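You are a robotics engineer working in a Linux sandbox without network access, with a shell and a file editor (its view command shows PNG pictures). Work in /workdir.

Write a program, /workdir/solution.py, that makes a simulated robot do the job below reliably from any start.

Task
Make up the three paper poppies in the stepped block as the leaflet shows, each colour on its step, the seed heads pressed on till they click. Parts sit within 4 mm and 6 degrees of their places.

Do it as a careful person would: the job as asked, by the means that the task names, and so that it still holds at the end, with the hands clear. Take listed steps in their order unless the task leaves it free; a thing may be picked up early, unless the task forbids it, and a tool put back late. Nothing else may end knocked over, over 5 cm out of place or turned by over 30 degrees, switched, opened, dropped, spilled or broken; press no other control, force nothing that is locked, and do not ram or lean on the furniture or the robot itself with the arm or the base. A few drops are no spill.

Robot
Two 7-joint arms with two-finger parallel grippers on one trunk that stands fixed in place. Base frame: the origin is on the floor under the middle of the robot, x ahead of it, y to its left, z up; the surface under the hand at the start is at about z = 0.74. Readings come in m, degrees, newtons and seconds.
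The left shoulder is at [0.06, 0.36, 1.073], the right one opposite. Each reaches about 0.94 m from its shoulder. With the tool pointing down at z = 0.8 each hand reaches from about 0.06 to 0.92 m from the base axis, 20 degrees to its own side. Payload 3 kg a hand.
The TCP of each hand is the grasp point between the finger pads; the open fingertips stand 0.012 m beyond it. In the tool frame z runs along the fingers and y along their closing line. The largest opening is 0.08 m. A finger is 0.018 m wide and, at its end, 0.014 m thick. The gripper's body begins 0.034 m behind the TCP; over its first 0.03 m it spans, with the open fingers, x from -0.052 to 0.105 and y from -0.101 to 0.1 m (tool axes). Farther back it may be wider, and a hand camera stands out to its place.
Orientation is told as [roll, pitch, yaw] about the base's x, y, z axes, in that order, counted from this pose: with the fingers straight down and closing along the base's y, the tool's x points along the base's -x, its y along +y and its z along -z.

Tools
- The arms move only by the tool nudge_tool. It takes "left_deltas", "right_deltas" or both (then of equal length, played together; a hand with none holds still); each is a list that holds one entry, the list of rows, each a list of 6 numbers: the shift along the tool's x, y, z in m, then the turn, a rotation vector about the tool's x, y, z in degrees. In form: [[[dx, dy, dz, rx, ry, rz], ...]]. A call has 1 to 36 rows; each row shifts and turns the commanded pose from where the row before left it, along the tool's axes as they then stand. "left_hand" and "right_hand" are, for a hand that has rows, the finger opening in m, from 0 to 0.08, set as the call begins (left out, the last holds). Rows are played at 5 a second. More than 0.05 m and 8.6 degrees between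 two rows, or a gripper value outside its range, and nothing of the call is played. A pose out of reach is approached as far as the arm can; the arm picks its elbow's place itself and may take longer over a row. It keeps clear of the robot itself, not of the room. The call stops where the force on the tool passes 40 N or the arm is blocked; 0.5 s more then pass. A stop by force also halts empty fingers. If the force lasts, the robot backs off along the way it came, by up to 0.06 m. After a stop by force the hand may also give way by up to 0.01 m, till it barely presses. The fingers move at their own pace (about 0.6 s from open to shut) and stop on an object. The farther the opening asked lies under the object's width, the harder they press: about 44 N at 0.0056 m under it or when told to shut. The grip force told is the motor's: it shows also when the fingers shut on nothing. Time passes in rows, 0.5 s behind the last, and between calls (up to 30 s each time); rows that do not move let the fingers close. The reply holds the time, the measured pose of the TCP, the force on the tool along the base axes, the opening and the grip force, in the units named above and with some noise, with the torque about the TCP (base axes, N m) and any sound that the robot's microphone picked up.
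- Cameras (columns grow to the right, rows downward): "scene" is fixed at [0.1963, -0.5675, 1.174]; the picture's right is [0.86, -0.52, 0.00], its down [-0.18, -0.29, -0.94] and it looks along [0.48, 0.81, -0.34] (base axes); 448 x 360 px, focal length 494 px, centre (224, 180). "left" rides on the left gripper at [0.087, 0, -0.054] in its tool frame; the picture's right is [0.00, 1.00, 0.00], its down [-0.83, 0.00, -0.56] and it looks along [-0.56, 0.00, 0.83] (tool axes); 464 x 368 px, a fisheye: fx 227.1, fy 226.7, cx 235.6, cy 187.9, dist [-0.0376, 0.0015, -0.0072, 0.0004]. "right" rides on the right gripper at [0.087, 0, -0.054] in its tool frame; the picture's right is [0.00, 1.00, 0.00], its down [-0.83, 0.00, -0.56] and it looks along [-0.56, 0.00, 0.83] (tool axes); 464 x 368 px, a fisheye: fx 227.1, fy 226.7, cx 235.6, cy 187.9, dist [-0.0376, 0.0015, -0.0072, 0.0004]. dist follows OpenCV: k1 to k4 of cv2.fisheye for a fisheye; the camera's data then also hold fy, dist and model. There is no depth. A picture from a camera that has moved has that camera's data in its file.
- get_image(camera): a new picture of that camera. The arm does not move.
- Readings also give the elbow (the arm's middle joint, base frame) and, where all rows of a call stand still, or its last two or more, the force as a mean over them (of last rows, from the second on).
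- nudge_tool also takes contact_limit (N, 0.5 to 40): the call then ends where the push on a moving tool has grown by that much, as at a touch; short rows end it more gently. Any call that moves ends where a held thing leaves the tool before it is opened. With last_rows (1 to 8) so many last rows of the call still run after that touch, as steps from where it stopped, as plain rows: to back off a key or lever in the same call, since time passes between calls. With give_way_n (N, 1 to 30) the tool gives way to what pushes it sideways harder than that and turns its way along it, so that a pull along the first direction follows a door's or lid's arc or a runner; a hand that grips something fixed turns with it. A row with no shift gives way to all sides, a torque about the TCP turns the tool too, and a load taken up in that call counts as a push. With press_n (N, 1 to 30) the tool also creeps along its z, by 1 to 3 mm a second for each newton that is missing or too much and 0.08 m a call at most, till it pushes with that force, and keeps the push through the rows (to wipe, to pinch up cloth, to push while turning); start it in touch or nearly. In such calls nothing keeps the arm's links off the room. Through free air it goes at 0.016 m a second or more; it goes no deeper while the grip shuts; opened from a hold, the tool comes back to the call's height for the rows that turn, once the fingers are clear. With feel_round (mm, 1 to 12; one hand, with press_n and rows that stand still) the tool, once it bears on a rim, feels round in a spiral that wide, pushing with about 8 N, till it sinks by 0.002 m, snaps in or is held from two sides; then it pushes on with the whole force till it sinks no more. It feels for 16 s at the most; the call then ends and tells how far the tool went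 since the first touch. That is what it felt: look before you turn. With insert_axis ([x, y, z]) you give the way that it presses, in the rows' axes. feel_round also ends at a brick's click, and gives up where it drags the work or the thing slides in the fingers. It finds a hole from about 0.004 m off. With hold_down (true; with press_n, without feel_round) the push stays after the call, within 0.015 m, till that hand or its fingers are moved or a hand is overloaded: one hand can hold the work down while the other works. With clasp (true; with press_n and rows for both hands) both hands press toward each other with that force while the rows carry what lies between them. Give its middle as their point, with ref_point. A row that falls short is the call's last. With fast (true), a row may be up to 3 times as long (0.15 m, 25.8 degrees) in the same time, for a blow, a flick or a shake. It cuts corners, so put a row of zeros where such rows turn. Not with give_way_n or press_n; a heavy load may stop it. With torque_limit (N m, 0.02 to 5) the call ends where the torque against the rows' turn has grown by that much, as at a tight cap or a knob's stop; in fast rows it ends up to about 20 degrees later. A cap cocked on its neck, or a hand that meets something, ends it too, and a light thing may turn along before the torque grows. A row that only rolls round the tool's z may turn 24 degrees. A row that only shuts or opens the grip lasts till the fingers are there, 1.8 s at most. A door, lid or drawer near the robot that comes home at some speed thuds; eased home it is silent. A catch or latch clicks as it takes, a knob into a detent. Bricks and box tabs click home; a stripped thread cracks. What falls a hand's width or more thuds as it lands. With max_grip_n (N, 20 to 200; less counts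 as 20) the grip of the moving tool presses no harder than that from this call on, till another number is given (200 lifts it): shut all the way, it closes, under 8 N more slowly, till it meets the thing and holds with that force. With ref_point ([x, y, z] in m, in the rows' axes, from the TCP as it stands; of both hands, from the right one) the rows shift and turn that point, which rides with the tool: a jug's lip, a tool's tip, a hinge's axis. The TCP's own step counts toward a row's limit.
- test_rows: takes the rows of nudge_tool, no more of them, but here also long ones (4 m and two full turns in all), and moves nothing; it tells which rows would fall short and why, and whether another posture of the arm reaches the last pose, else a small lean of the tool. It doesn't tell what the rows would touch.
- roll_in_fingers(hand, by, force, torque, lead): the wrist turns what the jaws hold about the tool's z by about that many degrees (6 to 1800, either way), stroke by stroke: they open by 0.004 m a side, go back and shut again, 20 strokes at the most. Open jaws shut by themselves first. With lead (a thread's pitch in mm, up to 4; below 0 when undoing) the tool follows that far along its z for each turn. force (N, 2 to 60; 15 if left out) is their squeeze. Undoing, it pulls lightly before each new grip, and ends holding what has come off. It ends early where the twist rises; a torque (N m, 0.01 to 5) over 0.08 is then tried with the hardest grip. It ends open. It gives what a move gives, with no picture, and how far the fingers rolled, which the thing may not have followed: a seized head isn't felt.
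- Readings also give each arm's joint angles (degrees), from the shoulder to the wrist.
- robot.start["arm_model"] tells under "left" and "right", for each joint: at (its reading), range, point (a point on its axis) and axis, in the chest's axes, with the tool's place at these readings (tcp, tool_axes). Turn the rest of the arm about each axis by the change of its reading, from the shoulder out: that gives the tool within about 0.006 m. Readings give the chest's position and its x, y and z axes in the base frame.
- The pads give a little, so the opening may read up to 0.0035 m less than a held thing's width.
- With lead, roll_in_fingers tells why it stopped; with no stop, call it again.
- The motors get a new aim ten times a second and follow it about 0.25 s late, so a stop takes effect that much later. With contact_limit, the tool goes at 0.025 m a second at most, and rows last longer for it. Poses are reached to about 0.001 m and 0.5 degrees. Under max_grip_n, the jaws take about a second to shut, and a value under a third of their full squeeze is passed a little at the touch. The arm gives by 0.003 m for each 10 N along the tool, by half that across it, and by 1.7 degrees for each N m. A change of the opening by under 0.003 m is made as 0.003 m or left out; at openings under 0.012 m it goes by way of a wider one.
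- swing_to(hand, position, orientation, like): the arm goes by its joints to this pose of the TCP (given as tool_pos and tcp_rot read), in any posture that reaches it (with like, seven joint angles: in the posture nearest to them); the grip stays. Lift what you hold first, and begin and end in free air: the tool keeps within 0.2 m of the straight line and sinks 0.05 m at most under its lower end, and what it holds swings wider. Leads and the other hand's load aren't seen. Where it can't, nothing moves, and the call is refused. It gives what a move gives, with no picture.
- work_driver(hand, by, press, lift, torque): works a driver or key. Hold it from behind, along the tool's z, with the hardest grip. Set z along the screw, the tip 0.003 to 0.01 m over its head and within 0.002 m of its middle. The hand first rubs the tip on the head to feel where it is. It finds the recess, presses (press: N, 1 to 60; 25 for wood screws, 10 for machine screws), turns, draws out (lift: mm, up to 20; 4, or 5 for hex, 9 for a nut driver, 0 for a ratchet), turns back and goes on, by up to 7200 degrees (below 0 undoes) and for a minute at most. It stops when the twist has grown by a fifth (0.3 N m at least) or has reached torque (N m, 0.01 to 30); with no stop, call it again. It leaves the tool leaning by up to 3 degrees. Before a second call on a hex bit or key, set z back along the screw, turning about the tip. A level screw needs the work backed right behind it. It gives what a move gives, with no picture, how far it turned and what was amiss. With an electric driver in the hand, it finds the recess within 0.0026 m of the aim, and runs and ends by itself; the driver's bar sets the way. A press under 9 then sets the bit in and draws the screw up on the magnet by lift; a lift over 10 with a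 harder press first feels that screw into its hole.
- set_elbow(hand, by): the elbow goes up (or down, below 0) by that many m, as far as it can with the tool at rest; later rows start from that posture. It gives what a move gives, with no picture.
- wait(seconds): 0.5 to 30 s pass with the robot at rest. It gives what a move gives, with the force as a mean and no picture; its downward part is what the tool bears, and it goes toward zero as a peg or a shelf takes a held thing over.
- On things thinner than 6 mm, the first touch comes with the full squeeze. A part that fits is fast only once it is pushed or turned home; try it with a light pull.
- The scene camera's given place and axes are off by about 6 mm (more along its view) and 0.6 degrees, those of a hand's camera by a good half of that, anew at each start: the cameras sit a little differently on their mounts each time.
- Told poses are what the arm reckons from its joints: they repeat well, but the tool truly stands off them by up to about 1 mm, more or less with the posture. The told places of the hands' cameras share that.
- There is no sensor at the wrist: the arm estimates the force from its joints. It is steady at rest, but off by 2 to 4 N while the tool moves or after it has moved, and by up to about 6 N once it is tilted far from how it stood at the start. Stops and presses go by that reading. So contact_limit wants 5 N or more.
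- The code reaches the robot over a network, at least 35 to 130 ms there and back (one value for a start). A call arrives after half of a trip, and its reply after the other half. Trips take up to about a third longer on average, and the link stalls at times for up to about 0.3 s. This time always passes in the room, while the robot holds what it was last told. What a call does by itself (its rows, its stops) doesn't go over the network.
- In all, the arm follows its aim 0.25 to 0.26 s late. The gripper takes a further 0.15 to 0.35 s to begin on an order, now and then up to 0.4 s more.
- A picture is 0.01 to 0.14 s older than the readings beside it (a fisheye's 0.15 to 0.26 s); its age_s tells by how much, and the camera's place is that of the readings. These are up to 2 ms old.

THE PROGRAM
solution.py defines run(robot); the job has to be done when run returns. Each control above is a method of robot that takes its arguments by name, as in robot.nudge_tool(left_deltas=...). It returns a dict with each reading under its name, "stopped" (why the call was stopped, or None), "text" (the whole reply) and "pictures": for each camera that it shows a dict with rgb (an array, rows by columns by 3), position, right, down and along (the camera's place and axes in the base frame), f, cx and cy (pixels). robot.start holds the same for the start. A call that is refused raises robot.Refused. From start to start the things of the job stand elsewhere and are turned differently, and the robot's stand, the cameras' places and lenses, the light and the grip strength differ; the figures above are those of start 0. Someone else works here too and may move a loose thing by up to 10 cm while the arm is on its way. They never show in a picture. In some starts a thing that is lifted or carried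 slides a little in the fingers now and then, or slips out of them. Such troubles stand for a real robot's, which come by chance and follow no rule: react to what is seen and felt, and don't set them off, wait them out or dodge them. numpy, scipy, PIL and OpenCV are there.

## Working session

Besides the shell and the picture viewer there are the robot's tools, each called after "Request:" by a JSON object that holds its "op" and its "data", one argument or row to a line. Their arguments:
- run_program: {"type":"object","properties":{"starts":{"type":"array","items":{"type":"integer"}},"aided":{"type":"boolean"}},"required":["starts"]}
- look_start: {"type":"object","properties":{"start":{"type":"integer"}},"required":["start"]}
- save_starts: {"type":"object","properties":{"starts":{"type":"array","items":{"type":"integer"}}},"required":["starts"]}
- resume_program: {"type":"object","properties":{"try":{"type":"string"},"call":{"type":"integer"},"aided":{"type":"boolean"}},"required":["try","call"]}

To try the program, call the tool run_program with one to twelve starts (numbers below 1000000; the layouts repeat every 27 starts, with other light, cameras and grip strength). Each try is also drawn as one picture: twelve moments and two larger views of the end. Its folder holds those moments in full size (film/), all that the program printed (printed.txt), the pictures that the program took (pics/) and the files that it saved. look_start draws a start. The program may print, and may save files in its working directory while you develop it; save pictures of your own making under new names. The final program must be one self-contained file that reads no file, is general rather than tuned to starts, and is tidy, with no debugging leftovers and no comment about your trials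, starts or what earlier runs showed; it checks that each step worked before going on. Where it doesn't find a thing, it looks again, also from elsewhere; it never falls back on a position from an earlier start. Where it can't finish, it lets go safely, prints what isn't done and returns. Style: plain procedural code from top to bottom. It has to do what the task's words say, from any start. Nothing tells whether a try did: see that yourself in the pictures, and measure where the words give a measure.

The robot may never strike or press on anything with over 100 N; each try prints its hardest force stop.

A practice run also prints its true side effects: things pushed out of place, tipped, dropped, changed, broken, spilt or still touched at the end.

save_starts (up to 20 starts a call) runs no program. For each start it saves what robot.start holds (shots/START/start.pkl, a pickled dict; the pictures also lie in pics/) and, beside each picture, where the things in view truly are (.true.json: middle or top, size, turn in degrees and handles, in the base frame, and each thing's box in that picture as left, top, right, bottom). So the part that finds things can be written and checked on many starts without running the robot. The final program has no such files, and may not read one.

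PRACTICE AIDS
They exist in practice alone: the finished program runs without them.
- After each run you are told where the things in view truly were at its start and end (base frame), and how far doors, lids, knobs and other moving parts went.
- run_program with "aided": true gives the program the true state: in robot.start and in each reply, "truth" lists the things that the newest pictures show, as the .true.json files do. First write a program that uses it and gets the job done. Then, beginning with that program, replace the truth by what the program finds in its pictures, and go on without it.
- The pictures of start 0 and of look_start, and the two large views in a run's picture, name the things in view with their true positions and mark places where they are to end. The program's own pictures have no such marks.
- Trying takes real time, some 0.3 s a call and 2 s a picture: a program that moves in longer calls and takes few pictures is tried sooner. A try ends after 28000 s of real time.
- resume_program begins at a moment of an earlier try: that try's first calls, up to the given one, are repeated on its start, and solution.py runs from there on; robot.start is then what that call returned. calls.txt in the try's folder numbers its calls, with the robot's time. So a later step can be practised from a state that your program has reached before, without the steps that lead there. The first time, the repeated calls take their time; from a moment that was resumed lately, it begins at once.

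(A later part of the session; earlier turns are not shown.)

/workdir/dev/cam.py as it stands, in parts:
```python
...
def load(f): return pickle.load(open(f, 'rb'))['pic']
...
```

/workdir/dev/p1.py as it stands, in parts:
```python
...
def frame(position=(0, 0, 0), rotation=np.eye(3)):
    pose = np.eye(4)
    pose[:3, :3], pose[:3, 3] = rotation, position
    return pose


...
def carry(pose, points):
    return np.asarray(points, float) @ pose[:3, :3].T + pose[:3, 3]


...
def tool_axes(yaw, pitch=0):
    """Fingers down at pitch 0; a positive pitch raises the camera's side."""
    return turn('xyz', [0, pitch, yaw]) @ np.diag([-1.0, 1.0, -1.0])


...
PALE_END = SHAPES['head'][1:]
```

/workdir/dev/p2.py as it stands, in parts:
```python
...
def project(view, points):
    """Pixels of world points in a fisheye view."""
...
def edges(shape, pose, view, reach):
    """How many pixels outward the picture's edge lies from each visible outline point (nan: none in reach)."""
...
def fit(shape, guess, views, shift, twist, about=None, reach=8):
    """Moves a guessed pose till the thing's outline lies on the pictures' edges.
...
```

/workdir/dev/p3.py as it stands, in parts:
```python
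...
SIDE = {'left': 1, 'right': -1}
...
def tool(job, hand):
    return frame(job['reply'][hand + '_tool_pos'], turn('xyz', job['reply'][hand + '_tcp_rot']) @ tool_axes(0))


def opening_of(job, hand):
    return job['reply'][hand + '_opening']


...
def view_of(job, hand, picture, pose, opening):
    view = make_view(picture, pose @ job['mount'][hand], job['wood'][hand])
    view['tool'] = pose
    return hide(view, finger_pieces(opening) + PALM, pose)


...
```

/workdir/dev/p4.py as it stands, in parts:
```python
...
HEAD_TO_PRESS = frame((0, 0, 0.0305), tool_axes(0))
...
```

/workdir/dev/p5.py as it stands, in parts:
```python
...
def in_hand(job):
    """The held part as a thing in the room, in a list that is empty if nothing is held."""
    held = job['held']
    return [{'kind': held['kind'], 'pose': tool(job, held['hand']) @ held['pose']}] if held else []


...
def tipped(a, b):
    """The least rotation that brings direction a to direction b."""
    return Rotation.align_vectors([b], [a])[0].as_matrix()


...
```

```bash
cd /workdir; sed -n 1,300p dev/p5.py
```

```text
# ---------------------------------------------------------------- the survey

SURVEY = {'left': [(0.42, 0.3, 0), (0.42, 0.55, 0), (0.74, 0.55, 0), (0.79, 0.42, 180), (0.78, 0.14, 180),
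                   (0.7, 0.2, 0), (0.42, 0.08, 0)],
          'right': [(0.42, -0.15, 0), (0.6, 0.0, 0), (0.78, -0.12, 180), (0.74, -0.15, 0)]}
FOUND = 0.38


def in_hand(job):
    """The held part as a thing in the room, in a list that is empty if nothing is held."""
    held = job['held']
    return [{'kind': held['kind'], 'pose': tool(job, held['hand']) @ held['pose']}] if held else []


def look_round(job, shift, sideways):
    """Views from both hands all over the table; a hand that holds a part stays that much higher."""
    views = []
    for hand, places in SURVEY.items():
        park(job, OTHER[hand])
        held = job['held'] if job['held'] and job['held']['hand'] == hand else None
        lift = facts(held['kind'])['grip'] if held else 0
        shots = []
        for x, y, yaw in places:
            axes = tool_axes(-SIDE[hand] * (yaw + (90 - yaw) * sideways))
            travel(job, hand, frame([x + shift[0] - 0.5 * lift, y + shift[1], 1.05 + lift], axes))
            shots.append((snapshot(job, hand), tool(job, hand), in_hand(job)))
        if hand not in job['mount']:
            pictures = [shot[0] for shot in shots]
            job['wood'][hand] = np.median(pictures[0]['rgb'][20:200, 90:380], (0, 1))
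            job['mount'][hand], match = camera_mount(pictures, job['wood'][hand])
            if match < FOUND:
                job['mount'][hand] = CAMERA
        views += [hide_things(view_of(job, hand, picture, pose, opening_of(job, hand)), things)
                  for picture, pose, things in shots]
    return views


def still_needed(job):
    kinds = [kind for step in range(3) for kind in recipe(step)[len(job['built'][step]):]]
    for thing in in_hand(job):
        kinds.remove(thing['kind'])
    return kinds


def without_flowers(job, views):
    built = [thing for step in range(3) for thing in flower(job, step, job['built'][step])]
    return [hide_things(view, built) for view in views]


def find_block(job, views):
    """The block's pose, or None. It is looked for first where it was, since flowers hide much of it."""
    guesses = [pose for pose, _ in detect('block', views) if pose[0, 3] > 0.35]
    if 'block' in job:
        guesses = [job['block']] + [pose for pose in guesses if apart(pose, job['block']) < 0.15]
    for guess in guesses:
        pose, match = fit_resting('block', guess, without_flowers({**job, 'block': guess}, nearest_views(views, guess)))
        if match > FOUND:
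            return pose
    return None


def find_loose(job, views):
    """The parts that are still needed. Heads come last, since a well-lit leaf looks like a head on its end."""
    views = without_flowers(job, views)
    needed, parts = still_needed(job), []
    for kind in sorted(dict.fromkeys(needed), key=lambda kind: kind == 'head'):
        leaves = widened(relief(part for part in parts if part['kind'] == 'collar'), 1)
        found = []
        for pose, match in detect(kind, views, [part['pose'] for part in job['loose'] if part['kind'] == kind]):
            on_leaf = kind == 'head' and leaves[tuple(cells(middle(kind, pose)))] > 0
            if match > FOUND and not on_leaf and all(apart(pose, other) > 0.015 for other in found):
                found.append(pose)
        parts += [{'kind': kind, 'pose': pose} for pose in found[:needed.count(kind)]]
    return parts


def survey(job):
    """Finds the block, the loose parts and what else is in the way; looks from elsewhere while some are missing."""
    views = []
    for shift, sideways in (((0, 0), 0), ((-0.06, -0.05), 0.5), ((-0.03, 0.05), 1)):
        views += look_round(job, shift, sideways)
        block = find_block(job, views)
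        if block is not None:
            job['block'] = block
            job['loose'] = find_loose(job, views)
            if len(job['loose']) == len(still_needed(job)):
                break
    if block is None:
        raise Trouble('the block is not to be seen')
    job.setdefault('builder', 'left' if job['block'][1, 3] > 0 else 'right')
    stems = sorted((part['pose'][:3, 3] for part in job['loose'] if part['kind'] == 'stem'), key=lambda foot: foot[1])
    if len(stems) == 3:
        rack = frame([*stems[1][:2], TABLE], turn('z', heading(stems[2] - stems[0])))
        job['fixtures'] = [{'kind': 'rack', 'pose': rack}]
    job['unknown'] = unknown_things(views, things_there(job))
    job['bare'] = from_above(views, 'table', 0) > 0
    job['surveyed'] = True


# ---------------------------------------------------------------- taking parts up and setting them down

def close_look(part, views):
    """The pose of a loose part from close views."""
    kind, pose = part['kind'], part['pose']
    guesses = [pose]
    if len(views) == 1:
        guesses += resting_guesses(kind, middle(kind, pose)[:2], heading(pose[:3, 2 if kind == 'head' else 0]))
    found, match = max((fit_resting(kind, guess, views, 12) for guess in guesses), key=lambda tried: tried[1])
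    if match < FOUND or np.linalg.norm(middle(kind, found) - middle(kind, pose)) > 0.015:
        raise Trouble(f'the {kind} is not where it was')
    return found


def nearest_grasp(part, like, for_building):
    return min((pose for pose, _ in grasps(part, for_building)),
               key=lambda pose: np.linalg.norm(pose[:3, :3] - like[:3, :3]))


def holds(job):
    least, most = facts(job['held']['kind'])['holding']
    return least < opening_of(job, job['held']['hand']) < most


def check_hold(job):
    if not holds(job):
        raise Trouble(f"the {job['held']['kind']} is not in the hand")


def take_up(job, part, rated, for_building):
    """Takes a loose part with the first of the rated grasps that the arm reaches; the hand stays empty if none."""
    kind, how = part['kind'], facts(part['kind'])
    for _, hand, planned in rated[:12]:
        park(job, OTHER[hand])
        if in_reach(job, hand, planned):
            break
    else:
        return
    job['tried'].append(planned)
    travel(job, hand, shifted(planned, UP * 0.04), opening=how['free'], max_grip_n=how['force'])
    views = [look(job, hand)]
    part['pose'] = close_look(part, views)
    grasp = nearest_grasp(part, planned, for_building)
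    if max(angle(grasp[:3, k], planned[:3, k]) for k in (1, 2)) > 20:
        return
    move(job, hand, shifted(grasp, UP * 0.034))
    if feel_to(job, hand, grasp) > 0.003:
        raise Trouble(f'something is in the way at the {kind}')
    views.append(look(job, hand))
    part['pose'] = close_look(part, views)
    settle(job, hand, frame(nearest_grasp(part, grasp, for_building)[:3, 3], grasp[:3, :3]))
    width = set_fingers(job, hand, how['shut'], how['force'])
    if not how['holding'][0] < width < how['holding'][1]:
        set_fingers(job, hand, how['free'])
        raise Trouble(f'the fingers missed the {kind}')
    job['tried'].pop()
    job['loose'] = [other for other in job['loose'] if other is not part]
    job['held'] = {'kind': kind, 'hand': hand, 'pose': np.linalg.inv(tool(job, hand)) @ part['pose'],
                   'rested': part['pose'], 'taken_at': tool(job, hand), 'for_building': for_building}
    move(job, hand, shifted(tool(job, hand), UP * 0.04), step=0.01)
    check_hold(job)


def let_go(job, spot):
    """Lowers the held part till the tool is at this pose, and leaves it there."""
    hand, how = job['held']['hand'], facts(job['held']['kind'])
    travel(job, hand, shifted(spot, UP * 0.03))
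    check_hold(job)
    if feel_to(job, hand, shifted(spot, UP * 0.001)) > 0.012:
        job['surveyed'] = False
        raise Trouble('the spot is not free')
    set_fingers(job, hand, how['free'])
    job['held'] = None
    move(job, hand, shifted(spot, UP * 0.045), step=0.015)


def set_down(job):
    """Puts the held part on a free spot; a head that stood on end is tipped, so that it comes to lie."""
    held = job['held']
    part = {'kind': held['kind'], 'pose': held['rested']}
    if on_end(part):
        pivot = frame(middle('head', held['rested']), held['taken_at'][:3, :3])
        part['pose'] = pivot @ frame(rotation=turn('y', -55)) @ np.linalg.inv(pivot) @ held['rested']
    park(job, OTHER[held['hand']])
    spot = free_spot(job, held['hand'], part, held['pose'])
    job['tried'].append(spot)
    let_go(job, spot)
    job['tried'].pop()
    part['pose'] = spot @ held['pose']
    job['loose'].append(part)
    part['pose'] = close_look(part, [look(job, held['hand'])])


def relocate(job, part):
    job['moves'][part['kind']] += 1
    take_up(job, part, rated_grasps(job, part, surroundings(things_there(job, part)), False), False)
    if job['held']:
        set_down(job)


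def make_room(job, kind):
    """Moves the parts to free spots that could not be taken up well where they lie."""
    for part in list(job['loose']):
        if job['moves'][part['kind']] < 6 and should_move(job, part, part['kind'] == kind):
            relocate(job, part)


def fetch(job, kind, step):
    """Takes up the handiest part of a kind for building; if none can be taken so, moves one."""
    choices = [(part, building_grasps(job, part, step)) for part in job['loose'] if part['kind'] == kind]
    if not choices:
        raise Trouble(f'no {kind} is to be seen')
    choices.sort(key=lambda choice: -choice[1][0][0] if choice[1] else np.inf)
    for part, rated in choices:
        pose = part['pose']
        take_up(job, part, rated, True)
        if job['held'] or part['pose'] is not pose:
            return
    if kind != 'stem':
        relocate(job, choices[0][0])


# ---------------------------------------------------------------- building

PLANTED = [(lathe((4.3, 24), (4.3, 112)), 'green'), *SHAPES['stem'][1:]]
SPIRAL = np.array([turn('z', 137.5 * k) @ [0.65 * (k % 16) ** 0.5, 0, 0] for k in range(48)])


def tipped(a, b):
    """The least rotation that brings direction a to direction b."""
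    return Rotation.align_vectors([b], [a])[0].as_matrix()


def squared(kind, pose):
    """A part's pose in the hand once the pads have centred it."""
    point = carry(pose, UP * facts(kind)['grip'])
    return frame(point * [1, 0, 1], tipped(pose[:3, 2], pose[:3, 2] * [1, 0, 1])) @ frame(-point) @ pose


def measure_hold(job, views, slide=1):
    """Fits the held part in the hand's own axes: it may have slid, swung or spun between the pads."""
    held = job['held']
    kind = held['kind']
    views = [{**view, 'pose': job['mount'][held['hand']]} for view in without_flowers(job, views)]
    last, shape = squared(kind, held['pose']), SHAPES[kind]
    grip = frame(carry(last, UP * facts(kind)['grip']))
    spins = (0,) if kind in ('stem', 'head') else (-10, 0, 10)
    twist = np.array([0.3, 1.5, max(spins) / 2])
    pose, match = fit(shape, last, views, np.array([0.3, 0.3, slide]), twist, about=grip, reach=10)
    if match < 0.5:
        guesses = [grip @ frame([0, 0, drop], turn('zy', [spin, swing])) @ np.linalg.inv(grip) @ last
                   for drop in (0, 0.004, 0.008) for swing in (-8, 0, 8) for spin in spins]
        other, better = best_fit(shape, guesses, views, np.array([1, 0.3, 2]), 2 * twist, about=grip)
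        if better > match + 0.25:
            pose, match = other, better
    if match < 0.3:
        raise Trouble(f'the {kind} does not sit in the hand as it should')
    held['pose'] = pose


def hand_over(job):
    """The other hand holds the head by its black end; the builder takes it by the top."""
    taker = job['builder']
    giver = OTHER[taker]
    park(job, taker)
    travel(job, giver, frame((0.45, 0, 1.0), tool_axes(-90 * SIDE[giver], -45)))
    check_hold(job)
    measure_hold(job, [look(job, giver)])
    head = in_hand(job)[0]['pose']
    axes = tool_axes(-90 * SIDE[taker], -45)
    grasp = frame(carry(head, HEAD_TO_PRESS[:3, 3]), tipped(axes[:, 2], -head[:3, 2]) @ axes)
    views = []
    for aside in (-0.02, 0.02):
        move(job, taker, grasp @ frame([0, aside, -0.045]), opening=0.034)
        views.append(look(job, taker))
    head, match = fit(PALE_END, head, views, 2, 0.5, about=grasp, reach=10)
    if match < 0.3:
        raise Trouble('the head is not seen in the other hand')
    grasp = frame(carry(head, HEAD_TO_PRESS[:3, 3]), grasp[:3, :3])
    settle(job, taker, grasp @ frame([0, 0, -0.018]))
    if feel_to(job, taker, grasp) > 0.003 or not 0.013 < set_fingers(job, taker, 0, 200) < 0.02:
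        set_fingers(job, taker, 0.034)
        move(job, taker, grasp @ frame([0, 0, -0.08]), step=0.02)
        raise Trouble('the fingers missed the head')
    job['held'].update(hand=taker, pose=np.linalg.inv(tool(job, taker)) @ head)
    set_fingers(job, giver, 0.034)
    move(job, taker, grasp @ frame([0, 0, -0.08]), step=0.02)
    check_hold(job)
    park(job, giver)


def find_mouth(job, step, views):
    """Where the next part has to enter: the step's hole, or the tip of the stem that stands in it."""
    built = job['built'][step]
    if not built:
        block, match = fit_resting('block', job['block'], views)
        if match > FOUND:
            job['block'] = block
            hole = frame(carry(block, HOLES[step]))
            pose, match = fit([(lathe((4.7, 0)), 'hole')], hole, views, np.array([1, 1, 0.3]), 0, reach=4)
        point = np.zeros(3)
```

```bash
cd /workdir; sed -n 301,600p dev/p5.py; cat dev/dbg.py
```

```text
    elif len(built) < 3:
        shape = PLANTED + [(carry(frame(UP * 0.05), SHAPES['collar'][0][0]), 'green')] * (len(built) - 1)
        pose, match = fit(shape, seat_of(job, 'stem', step), views, np.array([1.5, 1.5, 0.4]), np.array([1, 1, 0]))
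        point = UP * PARTS['collar']['meets']
    else:
        guesses = [seat_of(job, built[2], step, spin=spin) for spin in (0, 24, 48)]
        pose, match = best_fit(SHAPES[built[2]][:-1], guesses, views, np.array([3, 3, 0.4]), np.array([1, 1, 20]),
                               about=frame(seat_of(job, 'head', step, 'meets')[:3, 3]))
        point = UP * (PARTS['large']['meets'] - PARTS['large']['seat'])
    if match < 0.4:
        job['surveyed'] = False
        raise Trouble(f'the {COLOURS[step]} flower is not where it was')
    return carry(pose, point)


def clicked(job):
    return any('snap' in sound or 'click' in sound for sound in job['heard'])


def press_home(job, hand, top):
    """Presses a head on with the shut fingertips, in small steps till it clicks, and eases off."""
    touch = frame(top + UP * 0.012, tool(job, hand)[:3, :3])
    set_fingers(job, hand, 0)
    move(job, hand, shifted(touch, UP * 0.02))
    settle(job, hand, shifted(touch, UP * 0.006))
    resting = job['reply'][hand + '_contact_force'][2]

    def push(by):
        pose = tool(job, hand)
        goal = shifted(pose, [*(top[:2] - pose[:2, 3]) / 2, -by])
        play(job, hand, rows_through(hand, [pose, goal], 0.0015) + STILL * 2)
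        job['aim'][hand] = tool(job, hand)
        return job['reply'][hand + '_contact_force'][2] - resting

    for _ in range(20):
        force = push(0.002)
        if clicked(job) or force > 34 or tool(job, hand)[2, 3] < touch[2, 3] - 0.008:
            break
    for _ in range(8):
        if force > 2:
            force = push(-0.004)
    move(job, hand, shifted(touch, UP * 0.035), step=0.01, opening=0.03)
    return clicked(job)


def off_turn(job, kind, step, pose):
    """Degrees by which a part has to be turned on its stem to sit as the leaflet shows; stems and heads are round."""
    if kind in ('stem', 'head'):
        return 0
    seats = [seat_of(job, kind, step, spin=spin) for spin in facts(kind)['spins']]
    return min((heading(pose[:3, :3].T @ seat[:3, 0]) for seat in seats), key=abs)


def check_seated(job, kind, step):
    """The pose of a part that should sit on its stem, from two places over it, or else from a third."""
    outer, hand = recipe(step)[2] if kind.startswith('small') else kind, job['builder']
    shape = {'stem': PLANTED, 'head': PALE_END}.get(outer, SHAPES[outer])
    seat, above = seat_of(job, outer, step), job['aim'][hand]
    guesses = [seat_of(job, outer, step, spin=spin) for spin in (0, 24, -24)]
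    views = [look(job, hand)]
    for aside in (-0.025, 0.025):
        move(job, hand, above @ frame([0, aside, 0]))
        views = [views[-1], look(job, hand)]
        pose, match = best_fit(shape, guesses, views, np.array([2, 2, 2]), np.array([2, 2, 15]))
        if match > 0.4 and np.linalg.norm(pose[:3, 3] - seat[:3, 3]) < 0.006 and angle(pose[:3, 2], UP) < 8:
            pose, shows = (pose, 1) if kind == outer else inner_cup(pose, views)
            if shows > 0.025:
                return pose
    raise Trouble(f'the {kind} does not sit on the {COLOURS[step]} flower')


def set_straight(job, part, step, release, axis):
    """Turns back a part that has spun as it was let go. The hand grips again at that height, a collar by the stem."""
    kind, hand, how = part['kind'], job['builder'], facts(part['kind'])
    around = surroundings(things_there(job, but_step=step))
    for _ in range(4):
        miss = off_turn(job, kind, step, part['pose'])
        if abs(miss) < 3.2:
            return
        ways = [[spun(release, axis, aside + by) for by in (0, miss)] for aside in (0, -15, 15, -30, 30, -45, 45)]
        start, end = max(ways, key=lambda way: round(min(rate(job, hand, pose, how['loose'], around) for pose in way), 0))
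        move(job, hand, shifted(start, UP * 0.045))
        if feel_to(job, hand, shifted(start, -UP * 0.0013)) > 0.003:
            raise Trouble(f'something is in the way at the {kind}')
        try:
            set_fingers(job, hand, how['shut'], how['force'])
            move(job, hand, shifted(start, UP * 0.003), shifted(end, UP * 0.003), step=0.01)
            settle(job, hand, end)
        finally:
            set_fingers(job, hand, how['loose'])
        move(job, hand, shifted(end, UP * 0.045), step=0.01)
        part['pose'] = check_seated(job, kind, step)
    if abs(off_turn(job, kind, step, part['pose'])) > 5:
        job['undone'].append(f'the {kind} of the {COLOURS[step]} flower is not turned as the leaflet shows')


def sight(job, step, entry, slide):
    """Measures the held part and finds its mouth, from two places over it."""
    held = job['held']
    hand = held['hand']
    over = shifted(entry, UP * 0.026) @ np.linalg.inv(squared(held['kind'], held['pose']))
    views = []
    for aside in (-0.025, 0.025):
        go = travel if apart(tool(job, hand), over) > 0.03 or tool(job, hand)[2, 3] > CRUISE - 0.01 else move
        go(job, hand, over @ frame([0, aside, 0]))
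        views.append(look(job, hand))
    check_hold(job)
    measure_hold(job, views, slide)
    return find_mouth(job, step, [hide_things(view, [{**held, 'pose': view['tool'] @ held['pose']}]) for view in views])


def foot(job):
    return in_hand(job)[0]['pose'][:3, 3]


def steer(job, point):
    """Shifts the held part's foot to a point; that may take a few goes, since the wrist sticks a little."""
    hand = job['held']['hand']
    for _ in range(3):
        if np.linalg.norm((point - foot(job)) * [1, 1, 0.3]) > 0.35 * MM:
            move(job, hand, shifted(job['aim'][hand], point - foot(job)), step=0.01)


def slip_on(job, step, mouth, offsets):
    """Tries to lower the held part from over its mouth to where it is let go; returns whether it got there.

    At the tight place it is only pushed 4 mm on, which the arm's give turns into a light tap if it is off.
    The tap tells the foot's true height, and the next one is made at the next offset.
    A cup must hang free when it is let go, or it spins what it bears on: so its rise from the table counts too.
    """
    held = job['held']
    hand, how = held['hand'], facts(held['kind'])
    tight, end = (mouth + UP * (how[place] - how['meets']) for place in ('tight', 'let_go'))
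    rise = HOLES[step, 2] - PARTS['stem']['meets'] + how['let_go']
    lowest = held['taken_at'][2, 3] + rise if held['kind'].startswith(CUPS) else TABLE

    def lower_to(height):
        drop = min(foot(job)[2] - height, tool(job, hand)[2, 3] - lowest)
        feel_to(job, hand, shifted(job['aim'][hand], -UP * drop))
        return foot(job)[2] - height < 0.004

    if how['tight'] < how['meets'] and not lower_to(tight[2] + 0.003):
        return False
    for offset in offsets:
        steer(job, tight + offset + UP * 0.003)
        over = job['aim'][hand]
        pushed = shifted(over, UP * (tight[2] - 0.004 - foot(job)[2]))
        stopped = play(job, hand, rows_through(hand, [over, pushed], 0.002) + STILL * 2)
        job['aim'][hand] = tool(job, hand) if stopped else pushed
        if foot(job)[2] < tight[2] - 0.002 and lower_to(end[2]):
            return True
        early = foot(job)[2] - tight[2]
        if stopped or not holds(job) or not -0.005 < early < 0.008:
            break
        held['pose'] = shifted(held['pose'], -early * UP @ tool(job, hand)[:3, :3])
        move(job, hand, shifted(over, UP * early), step=0.01)
    return False


def put_on(job, step):
    held = job['held']
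    kind, hand, how = held['kind'], held['hand'], facts(held['kind'])
    rating, spin = best_spin(job, kind, step, held['pose'], surroundings(things_there(job, but_step=step)))
    if rating == -np.inf:
        held['for_building'] = kind in ('stem', 'head')
        raise Trouble(f'the hand cannot bring the {kind} to its place')
    entry, (rounds, taps) = seat_of(job, kind, step, 'meets', spin), how['taps']
    park(job, OTHER[hand])
    job['heard'].clear()
    for k in range(rounds):
        mouth = sight(job, step, entry, 0.3 if k else 1)
        over = frame(mouth + UP * 0.003, entry[:3, :3]) @ np.linalg.inv(held['pose'])
        move(job, hand, shifted(over, UP * 0.015))
        move(job, hand, over, step=0.01)
        if slip_on(job, step, mouth, how['play'] * SPIRAL[k * taps:][:taps]):
            break
        move(job, hand, shifted(tool(job, hand), UP * (mouth[2] + 0.02 - foot(job)[2])), step=0.01)
    else:
        held['for_building'] = kind in ('stem', 'head')
        raise Trouble(f'the {kind} does not go on')
    check_hold(job)
    if len(job['built'][step]) < 3:
        measure_hold(job, [look(job, hand)])
        if np.linalg.norm((foot(job) - mouth)[:2]) > 0.006:
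            raise Trouble(f'the {kind} went past its place')
    miss = off_turn(job, kind, step, in_hand(job)[0]['pose'])
    if abs(miss) > 1.5:
        move(job, hand, spun(job['aim'][hand], foot(job), miss))
    release, axis = tool(job, hand), foot(job)
    set_fingers(job, hand, how['loose'])
    job['held'] = None
    move(job, hand, shifted(release, UP * 0.045), step=0.01)
    pose = check_seated(job, kind, step)
    job['built'][step].append(kind)
    set_straight(job, {'kind': kind, 'pose': pose}, step, release, axis)
    if kind == 'head':
        top = mouth + UP * (0.0305 + how['seat'] + 0.0015 - how['meets'])
        if not any(press_home(job, hand, top) for _ in range(2)):
            job['undone'].append(f'the head of the {COLOURS[step]} flower did not click')


def add_part(job, kind, step, ahead):
    if not job['surveyed']:
        survey(job)
    if job['held'] and not job['held']['for_building']:
        set_down(job)
    for _ in range(3):
        if not job['held'] and ahead:
            make_room(job, kind)
        if not job['held']:
            fetch(job, kind, step)
    if not job['held']:
        raise Trouble(f'no hand can get at the {kind}')
    if job['held']['hand'] != job['builder']:
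        hand_over(job)
    put_on(job, step)


def recover(job):
    """Lifts the hands clear after a trouble. With nothing in hand, the table has to be looked over anew."""
    for hand in SIDE:
        head_for(job, hand, [aloft(tool(job, hand))], 0.015)
    if job['held'] and not holds(job):
        job['held'] = None
    if not job['held']:
        job['surveyed'] = False


def build(job, kind, step):
    """Adds a part, with new attempts after troubles; returns whether it is on."""
    for attempt in range(6):
        try:
            add_part(job, kind, step, attempt < 3)
            return True
        except (Trouble, job['robot'].Refused) as trouble:
            print(f'{kind}: {trouble}')
            recover(job)
            if kind in job['built'][step]:
                job['undone'].append(f'the {kind} of the {COLOURS[step]} flower may not be home')
                return True
    return False


def clear_away(job):
    """Puts back what is still held, and takes the hands out of the way."""
    try:
        if job['held']:
            park(job, OTHER[job['held']['hand']])
            let_go(job, job['held']['taken_at'])
        for hand in SIDE:
            park(job, hand)
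    except (Trouble, job['robot'].Refused) as trouble:
        job['undone'].append(f'the hands are not clear: {trouble}')


def run(robot):
    job = {'robot': robot, 'reply': robot.start, 'heard': [], 'mount': {}, 'wood': {}, 'surveyed': False,
           'loose': [], 'fixtures': [], 'unknown': [], 'tried': [], 'held': None, 'moves': Counter(),
           'built': [[], [], []], 'undone': []}
    job['aim'] = {hand: tool(job, hand) for hand in SIDE}
    for layer, step in ((layer, step) for layer in range(5) for step in (2, 1, 0)):
        kind = recipe(step)[layer]
        if not build(job, kind, step):
            job['undone'].append(f'the {kind} of the {COLOURS[step]} flower is not on, nor what comes after it')
            break
    clear_away(job)
    print('Not done: ' + '; '.join(job['undone']) if job['undone'] else 'The three poppies are made up.')


# ================================================================ DEV ONLY
import pickle, time, sys
np.set_printoptions(precision=1, suppress=True, linewidth=200)
LOG = open('log.txt', 'w'); DBG = {'n': 0, 'truth': None, 'calls': 0}
def log(*a):
    print(*a, file=LOG); LOG.flush()
def wrap(name, before=None, after=None):
    f = globals()[name]
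    def g(*a, **k):
        if before: before(*a, **k)
        r = f(*a, **k)
        if after: after(r, *a, **k)
        return r
    globals()[name] = g
def tkind(t):
    n = t['name']
    return n.replace(' petal cup', '') if 'cup' in n else n.split()[-1]
def snapshot(job, hand):
    r = job['robot'].get_image(camera=hand); p = r['pictures'][hand]
    DBG['n'] += 1; DBG['truth'] = r.get('truth')
    st = {k: v for k, v in job['reply'].items() if k not in ('pictures', 'truth')}
    keep = {k: v for k, v in job.items() if k in ('mount', 'wood', 'held', 'built', 'block', 'loose', 'fixtures', 'builder')}
    pickle.dump({'pic': p, 'truth': r.get('truth'), 'state': st, 'hand': hand, 'job': keep, 'why': [f.name for f in __import__('traceback').extract_stack()][-5:]}, open('p%03d.pkl' % DBG['n'], 'wb'))
    log('  pic', DBG['n'], hand)
    return p
def vs(kind, pose):
    if not DBG['truth']: return ''
    c = carry(pose, UP * {'stem': .0685, 'collar': .011, 'head': .0155, 'large': .0145, 'small': .0135}.get(kind.split()[0], .027))
    ts = [t for t in DBG['truth'] if tkind(t) == kind]
    if not ts: return 'no truth'
    t = min(ts, key=lambda t: np.linalg.norm(c - t['centre']))
    ax = pose[:3, 2] if kind == 'head' else pose[:3, 0]
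    return f"est-true {(c - t['centre']) * 1000} tilt {angle(pose[:3, 2], UP):.1f}/{t['tilt']} yaw {heading(ax):.0f}/{t['yaw']}"
def a_play(r, job, hand, rows, opening=None, **o):
    DBG['calls'] += 1
    rp = job['reply']
    ex = [l for l in rp['text'].split('\n') if not l.startswith(('left_', 'right_', 'chest', 'time_s', 'pictures', 'left joints', 'right joints', 'stopped in'))]
    log(f"    t={rp['time_s']:.0f} {hand[0]} n={len(rows)} {[f.name for f in __import__('traceback').extract_stack() if f.name not in ('g','head_for','a_play')][-1]}", np.array(rp[hand + '_tool_pos']) * 1000, rp[hand + '_tcp_rot'], 'F', rp[hand + '_contact_force'], 'op', rp[hand + '_opening'], (r or '')[:110], ex or '')
wrap('play', after=a_play)
def a_fit(r, *a, **k): DBG['match'] = r[1]
wrap('fit', after=a_fit); wrap('best_fit', after=a_fit); wrap('fit_resting', after=a_fit)
def a_rest(r, *a, **k): DBG['best'] = max(DBG.get('best', 0), r[1])
wrap('fit_resting', after=a_rest)
wrap('close_look', lambda *a: DBG.update(best=0), after=lambda r, part, views: log(f"  close {part['kind']} v{len(views)} m{max(DBG['match'], DBG['best']):.2f} moved {(r[:3, 3] - part['pose'][:3, 3]) * 1000}", vs(part['kind'], r)))
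def b_hold(job, views, *a): DBG['h0'] = squared(job['held']['kind'], job['held']['pose'])
def a_hold(r, job, views, *a):
    h = job['held']; d = h['pose'][:3, 3] - DBG['h0'][:3, 3]
    log(f"  hold {h['kind']} m{DBG['match']:.2f} at {h['pose'][:3, 3] * 1000} change {d * 1000} {angle(h['pose'][:3, 2], DBG['h0'][:3, 2]):.1f}deg", vs(h['kind'], tool(job, h['hand']) @ h['pose']))
wrap('measure_hold', b_hold, a_hold)
wrap('find_mouth', after=lambda r, job, step, views: log(f"  mouth m{DBG['match']:.2f} {r * 1000} off nominal {(r - seat_of(job, job['held']['kind'], step, 'meets')[:3, 3]) * 1000}"))
wrap('check_seated', after=lambda r, job, kind, step: log(f"  seated m{DBG['match']:.2f}", kind, vs(kind, r), 'miss %.1f' % off_turn(job, kind, step, r)))
def b_slip(job, step, mouth, offsets): DBG['taps'] = 0
def a_steer(r, job, point): DBG['taps'] = DBG.get('taps', 0) + 1; DBG['off'] = (foot(job) - point) * 1000
wrap('steer', after=a_steer)
wrap('slip_on', b_slip, lambda r, job, step, mouth, offsets: log('  probe', job['held']['kind'].split()[0], r, 'taps', DBG['taps'], 'off', offsets[min(DBG['taps'], len(offsets)) - 1][:2] * 1000, 'err', DBG['off'], 'z %.1f' % ((foot(job)[2] - mouth[2]) * 1000)))
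wrap('take_up', lambda job, part, rated, b: log(f"TAKE {part['kind']} at {part['pose'][:3, 3] * 1000} build={b}", [(round(float(r), 1), h[0], round(heading(p[:3, 1]) - 90), round(angle(p[:3, 2], -UP))) for r, h, p in rated[:3]]))
wrap('put_on', lambda job, step: log('PUT', job['held']['kind'], step, 'call', DBG['calls']))
wrap('set_down', lambda job: log('DOWN', job['held']['kind']))
wrap('hand_over', lambda job: log('OVER'))
wrap('feel_to', after=lambda r, job, hand, goal: log(f'  feel short {(tool(job, hand)[:3, 3] - goal[:3, 3]) * 1000}'))
wrap('survey', lambda job: log('SURVEY'), lambda r, job: log('SURVEYED', len(job['loose']), 'of', len(still_needed(job)), [np.round((job['mount'][h] - CAMERA)[:3, 3] * 1000, 1) for h in SIDE]))
_init = Trouble.__init__
Trouble.__init__ = lambda self, m: (log('TROUBLE', m, 'match', DBG.get('match')), _init(self, m))[1]
wrap('run', after=lambda r, robot: print('cpu', round(time.process_time()), 'pics', DBG['n'], 'calls', DBG['calls']))


wrap('press_home', after=lambda r, job, *a: log('  pressed', r, job['heard']))
def resumed(robot):
    job = {'robot': robot, 'reply': robot.start, 'heard': [], 'unknown': [], 'tried': [], 'moves': Counter(), 'undone': [], 'surveyed': True,
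           'bare': np.ones(GRID.shape[:2], bool)}
    job.update(pickle.loads(JOB))
    job['unknown'] = [np.zeros(GRID.shape[:2], np.float32)] * 4
    job['aim'] = {hand: tool(job, hand) for hand in SIDE}
    return job
def tr(kinds, near=None):
    return [(tkind(t), tuple(int(round(c * 1000)) for c in t['centre']), int(t['yaw']), t['tilt']) for t in DBG['truth']
            if tkind(t).startswith(kinds) and (near is None or np.linalg.norm(t['centre'][:2] - near[:2]) < .05)]
```

```bash
cd /workdir; ls runs | tail -15; cat tmp/lg.sh; tmp/lg.sh 044 91 112 122 all | cut -c1-220 | head -80
```

```text
043_start7
043_start79
043_start81
044_start44
044_start82
044_start83
044_start87
044_start89
044_start90
044_start91
044_start92
044_start96
044_start97
044_start98
044_start99
#!/bin/sh
# lg.sh run start from_pic to_pic [all]
awk -v a=$3 -v b=$4 '/^  pic/{n=$2; next} n>=a && n<=b {print "p" n, $0}' /workdir/runs/$(printf %03d $1)_start$2/log.txt | if [ -z "$5" ]; then grep -v '     t='; else cat; fi | sed 's/  */ /g; s/the force on the tool changed by as much as was asked.*/TOUCH/' | cut -c1-${W:-165}awk: fatal: cannot open file `/workdir/runs/036_start91/log.txt' for reading: No such file or directory
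```

```bash
cd /workdir; W=200 tmp/lg.sh 44 91 110 122 all | head -80; W=200 tmp/lg.sh 44 91 133 145 | head -40
```

```text
p110 hold small orange m0.87 at [-0.1 -0.3 29.9] change [-0.1 -0.3 -0.3] 0.2deg est-true [-0.5 1.8 -0.8] tilt 0.2/0 yaw 35/126.0
p110 mouth m0.96 [694.2 346.9 905.7] off nominal [ 0.1 -0.2 0.4]
p110 t=699 l n=2 move [694.9 346.5 953.9] [0.1, 0.0, -66.1] F [-0.8, -0.2, -1.7] op 0.0163 
p110 t=700 l n=3 move [693.8 347.3 938.3] [0.0, -0.2, -66.5] F [0.5, 0.0, -1.1] op 0.0163 
p110 t=701 l n=2 move [694.6 347. 938.8] [0.1, -0.2, -66.5] F [1.7, 1.0, -1.1] op 0.0163 
p110 t=703 l n=6 slip_on [694.7 347.2 931.3] [0.1, -0.2, -66.5] F [-1.1, 2.3, -0.4] op 0.0163 
p110 t=705 l n=4 feel_to [694.8 347.3 921.4] [0.0, -0.2, -66.5] F [-1.3, 1.7, 1.6] op 0.0163 
p110 feel short [ 0.1 0.3 -0. ]
p110 probe small True taps 1 off [0. 0.] err [ 0.3 -0.1 0.1] z -14.3
p110 t=707 l n=7 set_fingers [694.8 347.3 921.5] [0.0, -0.2, -66.5] F [-1.3, 1.7, 1.7] op 0.0051 
p110 t=709 l n=6 move [694.4 346.9 966.4] [0.0, -0.2, -66.5] F [-0.4, 0.6, 0.3] op 0.0051 
p111 t=710 l n=2 move [671.8 336.8 966.9] [0.1, -0.2, -66.5] F [1.3, 2.2, -0.3] op 0.0051 
p112 seated m0.87 small orange est-true [ 0. 1.8 -0.1] tilt 0.8/0 yaw -56/124.0 miss 1.4
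p112 TAKE head at [ 416.6 -227.7 748.9] build=True [(4.0, 'r', -250, 0)]
p112 t=713 l n=12 move [ 419.6 500.4 1049.1] [-0.2, 0.1, 0.1] F [2.0, 1.1, -1.7] op 0.0051 
p112 t=718 r n=16 move [ 415.3 -223.2 1029.5] [0.2, -0.1, 110.3] F [-0.6, -2.0, 0.0] op 0.0435 
p112 t=720 r n=9 move [ 414.5 -223.8 793.2] [0.1, -0.1, 110.2] F [0.0, -0.2, -0.4] op 0.0435 
p113 close head v1 m0.95 moved [-1.8 -3.1 0. ] est-true [ 1. -1.1 -0. ] tilt 90.0/90 yaw 108/-161.0
p113 t=722 r n=2 move [ 413.9 -226.7 787.7] [0.1, -0.1, 108.4] F [-0.7, -1.7, 0.0] op 0.0435 
p113 t=724 r n=10 feel_to [ 414.1 -226.5 753.7] [0.1, -0.1, 108.4] F [-1.0, -2.0, 1.1] op 0.0435 
p113 feel short [ 0.7 0. -0.3]
p114 close head v2 m0.94 moved [ 0. -0.1 0.1] est-true [ 1. -1.2 0. ] tilt 90.0/90 yaw 109/-161.0
p114 t=725 r n=2 move [ 414.1 -226.6 753.7] [0.1, -0.1, 108.4] F [-1.0, -2.0, 1.0] op 0.0435 
p114 t=728 r n=7 set_fingers [ 413. -227. 753.7] [0.1, 0.4, 108.4] F [-1.6, -1.7, 0.3] op 0.0167 
p114 t=730 r n=5 move [ 412.6 -227.2 793.6] [0.1, 0.4, 108.4] F [-0.6, -1.6, -0.8] op 0.0167 
p114 OVER
p114 t=734 r n=15 move [ 448.9 1.3 1029.6] [0.0, -44.7, 89.9] F [-1.0, 1.3, 2.0] op 0.0167 
p114 t=735 r n=2 move [449.5 -0.2 998.8] [-0.5, -45.0, 90.3] F [0.5, 1.5, 2.6] op 0.0167 
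p115 hold head m0.58 at [ 4.1 -0. 2.7] change [-0.2 -0. -2. ] 0.5deg est-true [ 0.5 -2.2 -1. ] tilt 45.1/47 yaw 90/-107.0
p115 t=739 l n=18 move [ 428.9 52. 1048.2] [0.1, -45.2, -89.8] F [0.6, 0.5, 0.4] op 0.0342 
p116 t=740 l n=2 move [ 469.3 52.6 1047.6] [0.1, -45.2, -89.8] F [0.0, 0.2, 0.7] op 0.0342 
p117 TROUBLE the head is not seen in the other hand match 0.2962962962962963
p117 t=741 l n=2 recover [ 469.4 52.6 1047.6] [0.1, -45.2, -89.8] F [0.1, 0.1, 0.6] op 0.0342 
p117 t=743 r n=4 recover [ 449.7 -0.5 1030.4] [-0.5, -45.0, 90.3] F [-1.9, 2.0, 2.2] op 0.0167 
p117 OVER
p117 t=747 l n=19 move [ 420.6 500.9 1049.1] [0.0, -0.1, 0.0] F [-0.7, -1.1, -0.3] op 0.0342 
p117 t=749 r n=3 move [ 449.3 -0.3 1030.2] [-0.5, -45.0, 90.3] F [-1.2, 2.5, 1.6] op 0.0167 
p117 t=751 r n=3 move [450.2 0.2 999.9] [0.1, -44.7, 89.9] F [-0.7, 1.2, 2.9] op 0.0167 
p118 hold head m0.58 at [ 4.1 -0. 2.6] change [-0. -0. -0.1] 0.4deg est-true [ 0.2 -2.8 -1. ] tilt 45.9/47 yaw 90/-107.0
p118 t=755 l n=18 move [ 430.5 53.3 1047.9] [-0.2, -45.7, -90.2] F [0.4, 0.5, 0.2] op 0.0342 
p119 t=756 l n=2 move [ 470.1 53.2 1047.9] [-0.2, -46.1, -89.8] F [-0.3, 0.3, 1.4] op 0.0342 
p120 t=758 l n=5 move [ 451.1 37.4 1029.1] [-0.2, -46.1, -89.8] F [-0.2, -0.8, 0.3] op 0.0342 
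p120 t=759 l n=6 feel_to [ 450.9 24.4 1016.4] [-0.2, -46.1, -89.8] F [-0.6, 0.4, 0.7] op 0.0342 
p120 feel short [ 0.1 0.1 -0. ]
p120 t=762 l n=7 set_fingers [ 450.5 24.5 1016.4] [0.5, -45.9, -90.3] F [-2.2, 0.3, 0.5] op 0.0168 
p120 t=764 r n=7 set_fingers [ 450.2 0.4 1000. ] [0.1, -44.8, 89.9] F [-0.8, 1.2, 2.5] op 0.0337 
p120 t=766 l n=5 move [ 450.9 81.9 1072.4] [0.5, -45.9, -90.3] F [1.3, -0.2, 1.6] op 0.0168 
p120 t=770 r n=19 move [ 419.2 -500. 1049.3] [0.1, 0.0, -0.1] F [-0.7, -1.2, 0.8] op 0.0337 
p120 PUT head 2 call 363
p120 t=773 l n=12 move [ 669.6 146.2 1030.2] [0.1, 0.2, -61.1] F [0.4, 2.0, -0.9] op 0.0168 
p120 t=776 l n=5 move [668.9 146.9 938.5] [0.1, 0.2, -61.1] F [0.0, 0.6, 0.5] op 0.0168 
p121 t=777 l n=3 move [712.6 171.3 937.8] [0.1, 0.2, -61.1] F [0.1, 0.2, -0.8] op 0.0168 
p122 hold head m0.82 at [-0.1 -0.1 31. ] change [-0. -0.1 0.4] 0.1deg est-true [ 0.6 1.2 -1.7] tilt 0.2/1 yaw -100/-73.0
p122 mouth m0.96 [691.3 159.1 881.4] off nominal [-0.1 0. 0.1]
p122 t=779 l n=2 move [691.2 158.8 930.6] [0.1, 0.1, -61.0] F [-0.1, 0.3, -2.1] op 0.0168 
p122 t=780 l n=3 move [691.3 159.1 915.3] [0.1, 0.1, -61.0] F [-1.7, 0.6, -0.2] op 0.0168 
p122 t=782 l n=6 slip_on [691.7 159.2 909. ] [0.1, 0.1, -61.0] F [-0.6, -0.4, -0.4] op 0.0168 
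p122 t=782 l n=2 feel_to [691.6 159. 906.4] [0.0, 0.1, -61.0] F [-0.4, 1.5, -0.4] op 0.0168 
p122 feel short [ 0.3 -0.2 0.3]
p122 probe head True taps 1 off [0. 0.] err [ 0. -0. -0.2] z -6.1
p122 t=785 l n=7 set_fingers [691.6 158.9 906.4] [0.0, 0.1, -61.0] F [-0.5, 1.5, -0.4] op 0.0219 
p122 t=787 l n=6 move [691.8 159.4 951.2] [0.1, 0.1, -61.0] F [-0.1, 0.2, -0.2] op 0.0219 
p133 seated m0.72 head est-true [-1.7 2.5 -0.3] tilt 0.6/0 yaw -143/-57.0 miss 0.0
p133 pressed True ['heard: snap']
p133 TAKE head at [364.7 301.3 748.5] build=True [(3.9, 'r', 73, 0)]
p134 close head v1 m0.97 moved [ 1.2 -2.4 -0. ] est-true [ 0.2 -2.2 -0.5] tilt 90.0/90 yaw 74/-15.0
p134 feel short [ 0.7 0.2 -0.2]
p135 close head v2 m0.98 moved [ 0.1 -0.1 0.5] est-true [ 0.2 -2.3 -0.1] tilt 90.0/90 yaw 74/-15.0
p135 OVER
p136 hold head m0.62 at [ 4.3 -0. 4.4] change [-0.1 -0. -0.6] 0.3deg est-true [ 0.8 -2.1 -1.4] tilt 45.2/45 yaw 90/-77.0
p138 TROUBLE the head is not seen in the other hand match 0.2962962962962963
p138 OVER
p139 hold head m0.64 at [4.2 0. 4.4] change [-0. 0. -0.1] 0.3deg est-true [ 0.2 -1.8 -0.6] tilt 45.5/45 yaw 90/-77.0
p141 feel short [0.7 0.3 0.5]
p141 PUT head 0 call 458
p143 hold head m1.00 at [ 0.2 -0.1 31.2] change [-0. -0.1 0.3] 0.0deg est-true [-0.5 2.2 -1.7] tilt 0.1/1 yaw 77/-37.0
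p143 mouth m0.92 [694.2 346.6 905.7] off nominal [ 0.2 -0.5 0.3]
p143 feel short [ 0.4 -0.3 0.4]
p143 probe head True taps 1 off [0. 0.] err [ 0.9 -0.3 -0.5] z -5.8
p145 seated m0.76 head est-true [-2.9 2.9 1.2] tilt 0.2/0 yaw -115/-37.0 miss 0.0
p145 pressed True ['heard: snap']
```

```bash
cd /workdir/tmp; cat hd.py | head -40; cat > ho.py <<'EOF'
import sys, glob, pickle, os
import numpy as np
src = ''.join(open(f'/workdir/dev/p{k}.py').read() for k in range(1,6))
exec(src)
def views_of(ds):
    out=[]
    for d in ds:
        job=dict(d['job']); job['reply']=d['state']
        out.append(view_of(job,d['hand'],d['pic'],tool(job,d['hand']),opening_of(job,d['hand'])))
    return out, job
def cases(runs):
  for run in runs:
    for f in sorted(glob.glob(f'/workdir/runs/{int(run):03d}_start*')):
        log=open(f+'/log.txt').read().split('\n')
        ns=[]
        for i,l in enumerate(log):
            if l=='OVER':
                p=[int(x.split()[1]) for x in log[i:i+40] if x.startswith('  pic')][:3]
                ns.append(p)
        for p in ns:
            if len(p)<3: continue
            ds=[pickle.load(open(f+'/p%03d.pkl'%n,'rb')) for n in p[1:]]
            if not all('hand_over' in d['why'] for d in ds) or ds[0]['hand']!=ds[0]['job']['builder'] or ds[1]['hand']!=ds[0]['hand']: continue
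            yield f,p,ds
if __name__=='__main__':
    res={}
    for f,p,ds in cases(sys.argv[1:]):
        views,job=views_of(ds)
        head=in_hand(job)[0]['pose']
        axes = tool_axes(-90 * SIDE[job['builder']], -45)
        grasp = frame(carry(head, HEAD_TO_PRESS[:3, 3]), tipped(axes[:, 2], -head[:3, 2]) @ axes)
        h,m=fit(PALE_END, head, views, 2, 0.5, about=grasp, reach=10)
        res.setdefault(os.path.basename(f),[]).append('%.2f'%m)
    for k,v in res.items(): print(k,*v)
EOF
python3 ho.py 41 43 44
```

```text
"""hd.py: head detections in all first surveys"""
from off import *
import sys
from multiprocessing import Pool
cv2.setNumThreads(1)
def one(dd):
    run=(int(dd.split('/')[-1][:3]),int(dd.split('start')[1]))
    try: job=pk(run,12)['job']
    except Exception: return ''
    V=[vw(run,m,job) for m in range(1,12)]
    TR={(t['name'],tuple(np.round(t['centre'],2))):t for m in range(1,12) for t in pk(run,m)['truth']}.values()
    job={**job,'loose':[],'held':None,'built':[[],[],[]]}
    seen=[];D=detect
    def spy(kind,views,known=()):
        r=D(kind,views,known)
        if kind=='head': seen.extend(r)
        return r
    globals()['detect']=spy
    import off;off.detect=spy
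    parts=off.find_loose(job,V);off.detect=D;globals()['detect']=D
    o=[]
    for p,q in seen:
        c=middle('head',p);t=min(TR,key=lambda t:np.linalg.norm(c[:2]-t['centre'][:2]));e=np.linalg.norm(c[:2]-t['centre'][:2])*1000
        st='' if abs(p[2,2])<.9 else 'U' if p[2,2]>0 else 'D'
        good=kind(t)=='head' and e<8
        if not any(np.allclose(p,x["pose"]) for x in parts): continue
        if good: o.append(f'{q:.2f}{st}'+('' if st or abs((heading(p[:3,2])-t['yaw']+180)%360-180)<15 else '(yaw!)'))
        elif q>.3: o.append(f'[{q:.2f}{st} {kind(t)} {e:.0f}mm {c[0]:.2f},{c[1]:.2f}]')
    return f'{run} n={len(parts)} '+' '.join(o)
dirs=[d for r in sys.argv[1:] for d in sorted(glob.glob(f'/workdir/runs/{int(r):03d}_start*'))]
with Pool(4) as P:
    for l in P.imap(one,dirs): print(l,flush=True)
041_start30 0.45 0.42 0.53
041_start39 0.46 0.41 0.52
041_start41 0.44 0.52 0.55
041_start49 0.57 0.45 0.58
041_start73 0.50 0.57 0.54
041_start75 0.43 0.45 0.42
041_start77 0.45 0.50 0.44
041_start78 0.43 0.42 0.41
041_start80 0.44 0.46 0.43
041_start85 0.45 0.49 0.49
041_start86 0.49 0.51 0.46 0.53
043_start17 0.55 0.54 0.61
043_start49 0.51 0.49 0.56
043_start58 0.51 0.49 0.45
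043_start7 0.44 0.53 0.41
043_start79 0.46 0.49 0.48
043_start81 0.37 0.42 0.42
044_start44 0.45 0.49 0.51
044_start82 0.56 0.63 0.45
044_start83 0.42 0.45 0.39
044_start87 0.54 0.60 0.64
044_start89 0.48 0.44 0.50
044_start90 0.44 0.44 0.39
044_start91 0.28 0.40 0.39 0.31 0.40
044_start92 0.51 0.59 0.59
044_start96 0.48 0.48 0.52
044_start97 0.57 0.44 0.53
044_start98 0.46 0.49 0.53
044_start99 0.54 0.50 0.60 0.49 0.39
```

```bash
cd /workdir/tmp; cat > ho2.py <<'EOF'
from ho import *
tiles=[]
for f,p,ds in cases([44]):
    if not (f.endswith(('start91',)) or (f.endswith('start87') and len(tiles)<1)): continue
    views,job=views_of(ds)
    head=in_hand(job)[0]['pose']
    axes = tool_axes(-90 * SIDE[job['builder']], -45)
    grasp = frame(carry(head, HEAD_TO_PRESS[:3, 3]), tipped(axes[:, 2], -head[:3, 2]) @ axes)
    h,m=fit(PALE_END, head, views, 2, 0.5, about=grasp, reach=10)
    row=[]
    for v,d in zip(views,ds):
        c=project(v,carry(h,[[0,0,.025]]))[0].round().astype(int)
        S=5;R=36
        im=cv2.resize(d['pic']['rgb'][c[1]-R:c[1]+R,c[0]-R:c[0]+R],None,fx=S,fy=S,interpolation=cv2.INTER_CUBIC).copy()
        mk=cv2.resize((v['pale']*255)[c[1]-R:c[1]+R,c[0]-R:c[0]+R],None,fx=S,fy=S,interpolation=cv2.INTER_NEAREST)
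        pts,nr,px,off=edges(PALE_END,h,v,2.5)
        for q,o in zip(project(v,pts),off):
            q=((q-c+R+.5)*S).astype(int); cv2.circle(im,tuple(map(int,q)),2,(0,255,0) if abs(o)<1.5 else (255,0,0),-1)
        row+= [im,np.dstack([mk]*3)]
    print(f,p,m,(h[:3,3]-head[:3,3])*1000)
    tiles.append(np.hstack(row))
cv2.imwrite('m1.png',np.vstack(tiles[:3])[...,::-1])
EOF
python3 ho2.py
```

```text
/workdir/runs/044_start87 [112, 113, 114] 0.54 [-0.44547326  3.26742588 -0.04939287]
/workdir/runs/044_start91 [115, 116, 117] 0.2777777777777778 [-0.33782778  2.03451868  0.04827943]
/workdir/runs/044_start91 [118, 119, 120] 0.39814814814814814 [ 0.89993141  3.16566613 -0.18435543]
/workdir/runs/044_start91 [127, 128, 129] 0.3925233644859813 [-0.2442838   2.62344254  0.44809756]
/workdir/runs/044_start91 [136, 137, 138] 0.3119266055045872 [0.57043769 2.81893038 0.34324947]
/workdir/runs/044_start91 [139, 140, 141] 0.39814814814814814 [-0.18798053  3.37234601  0.02653643]
```

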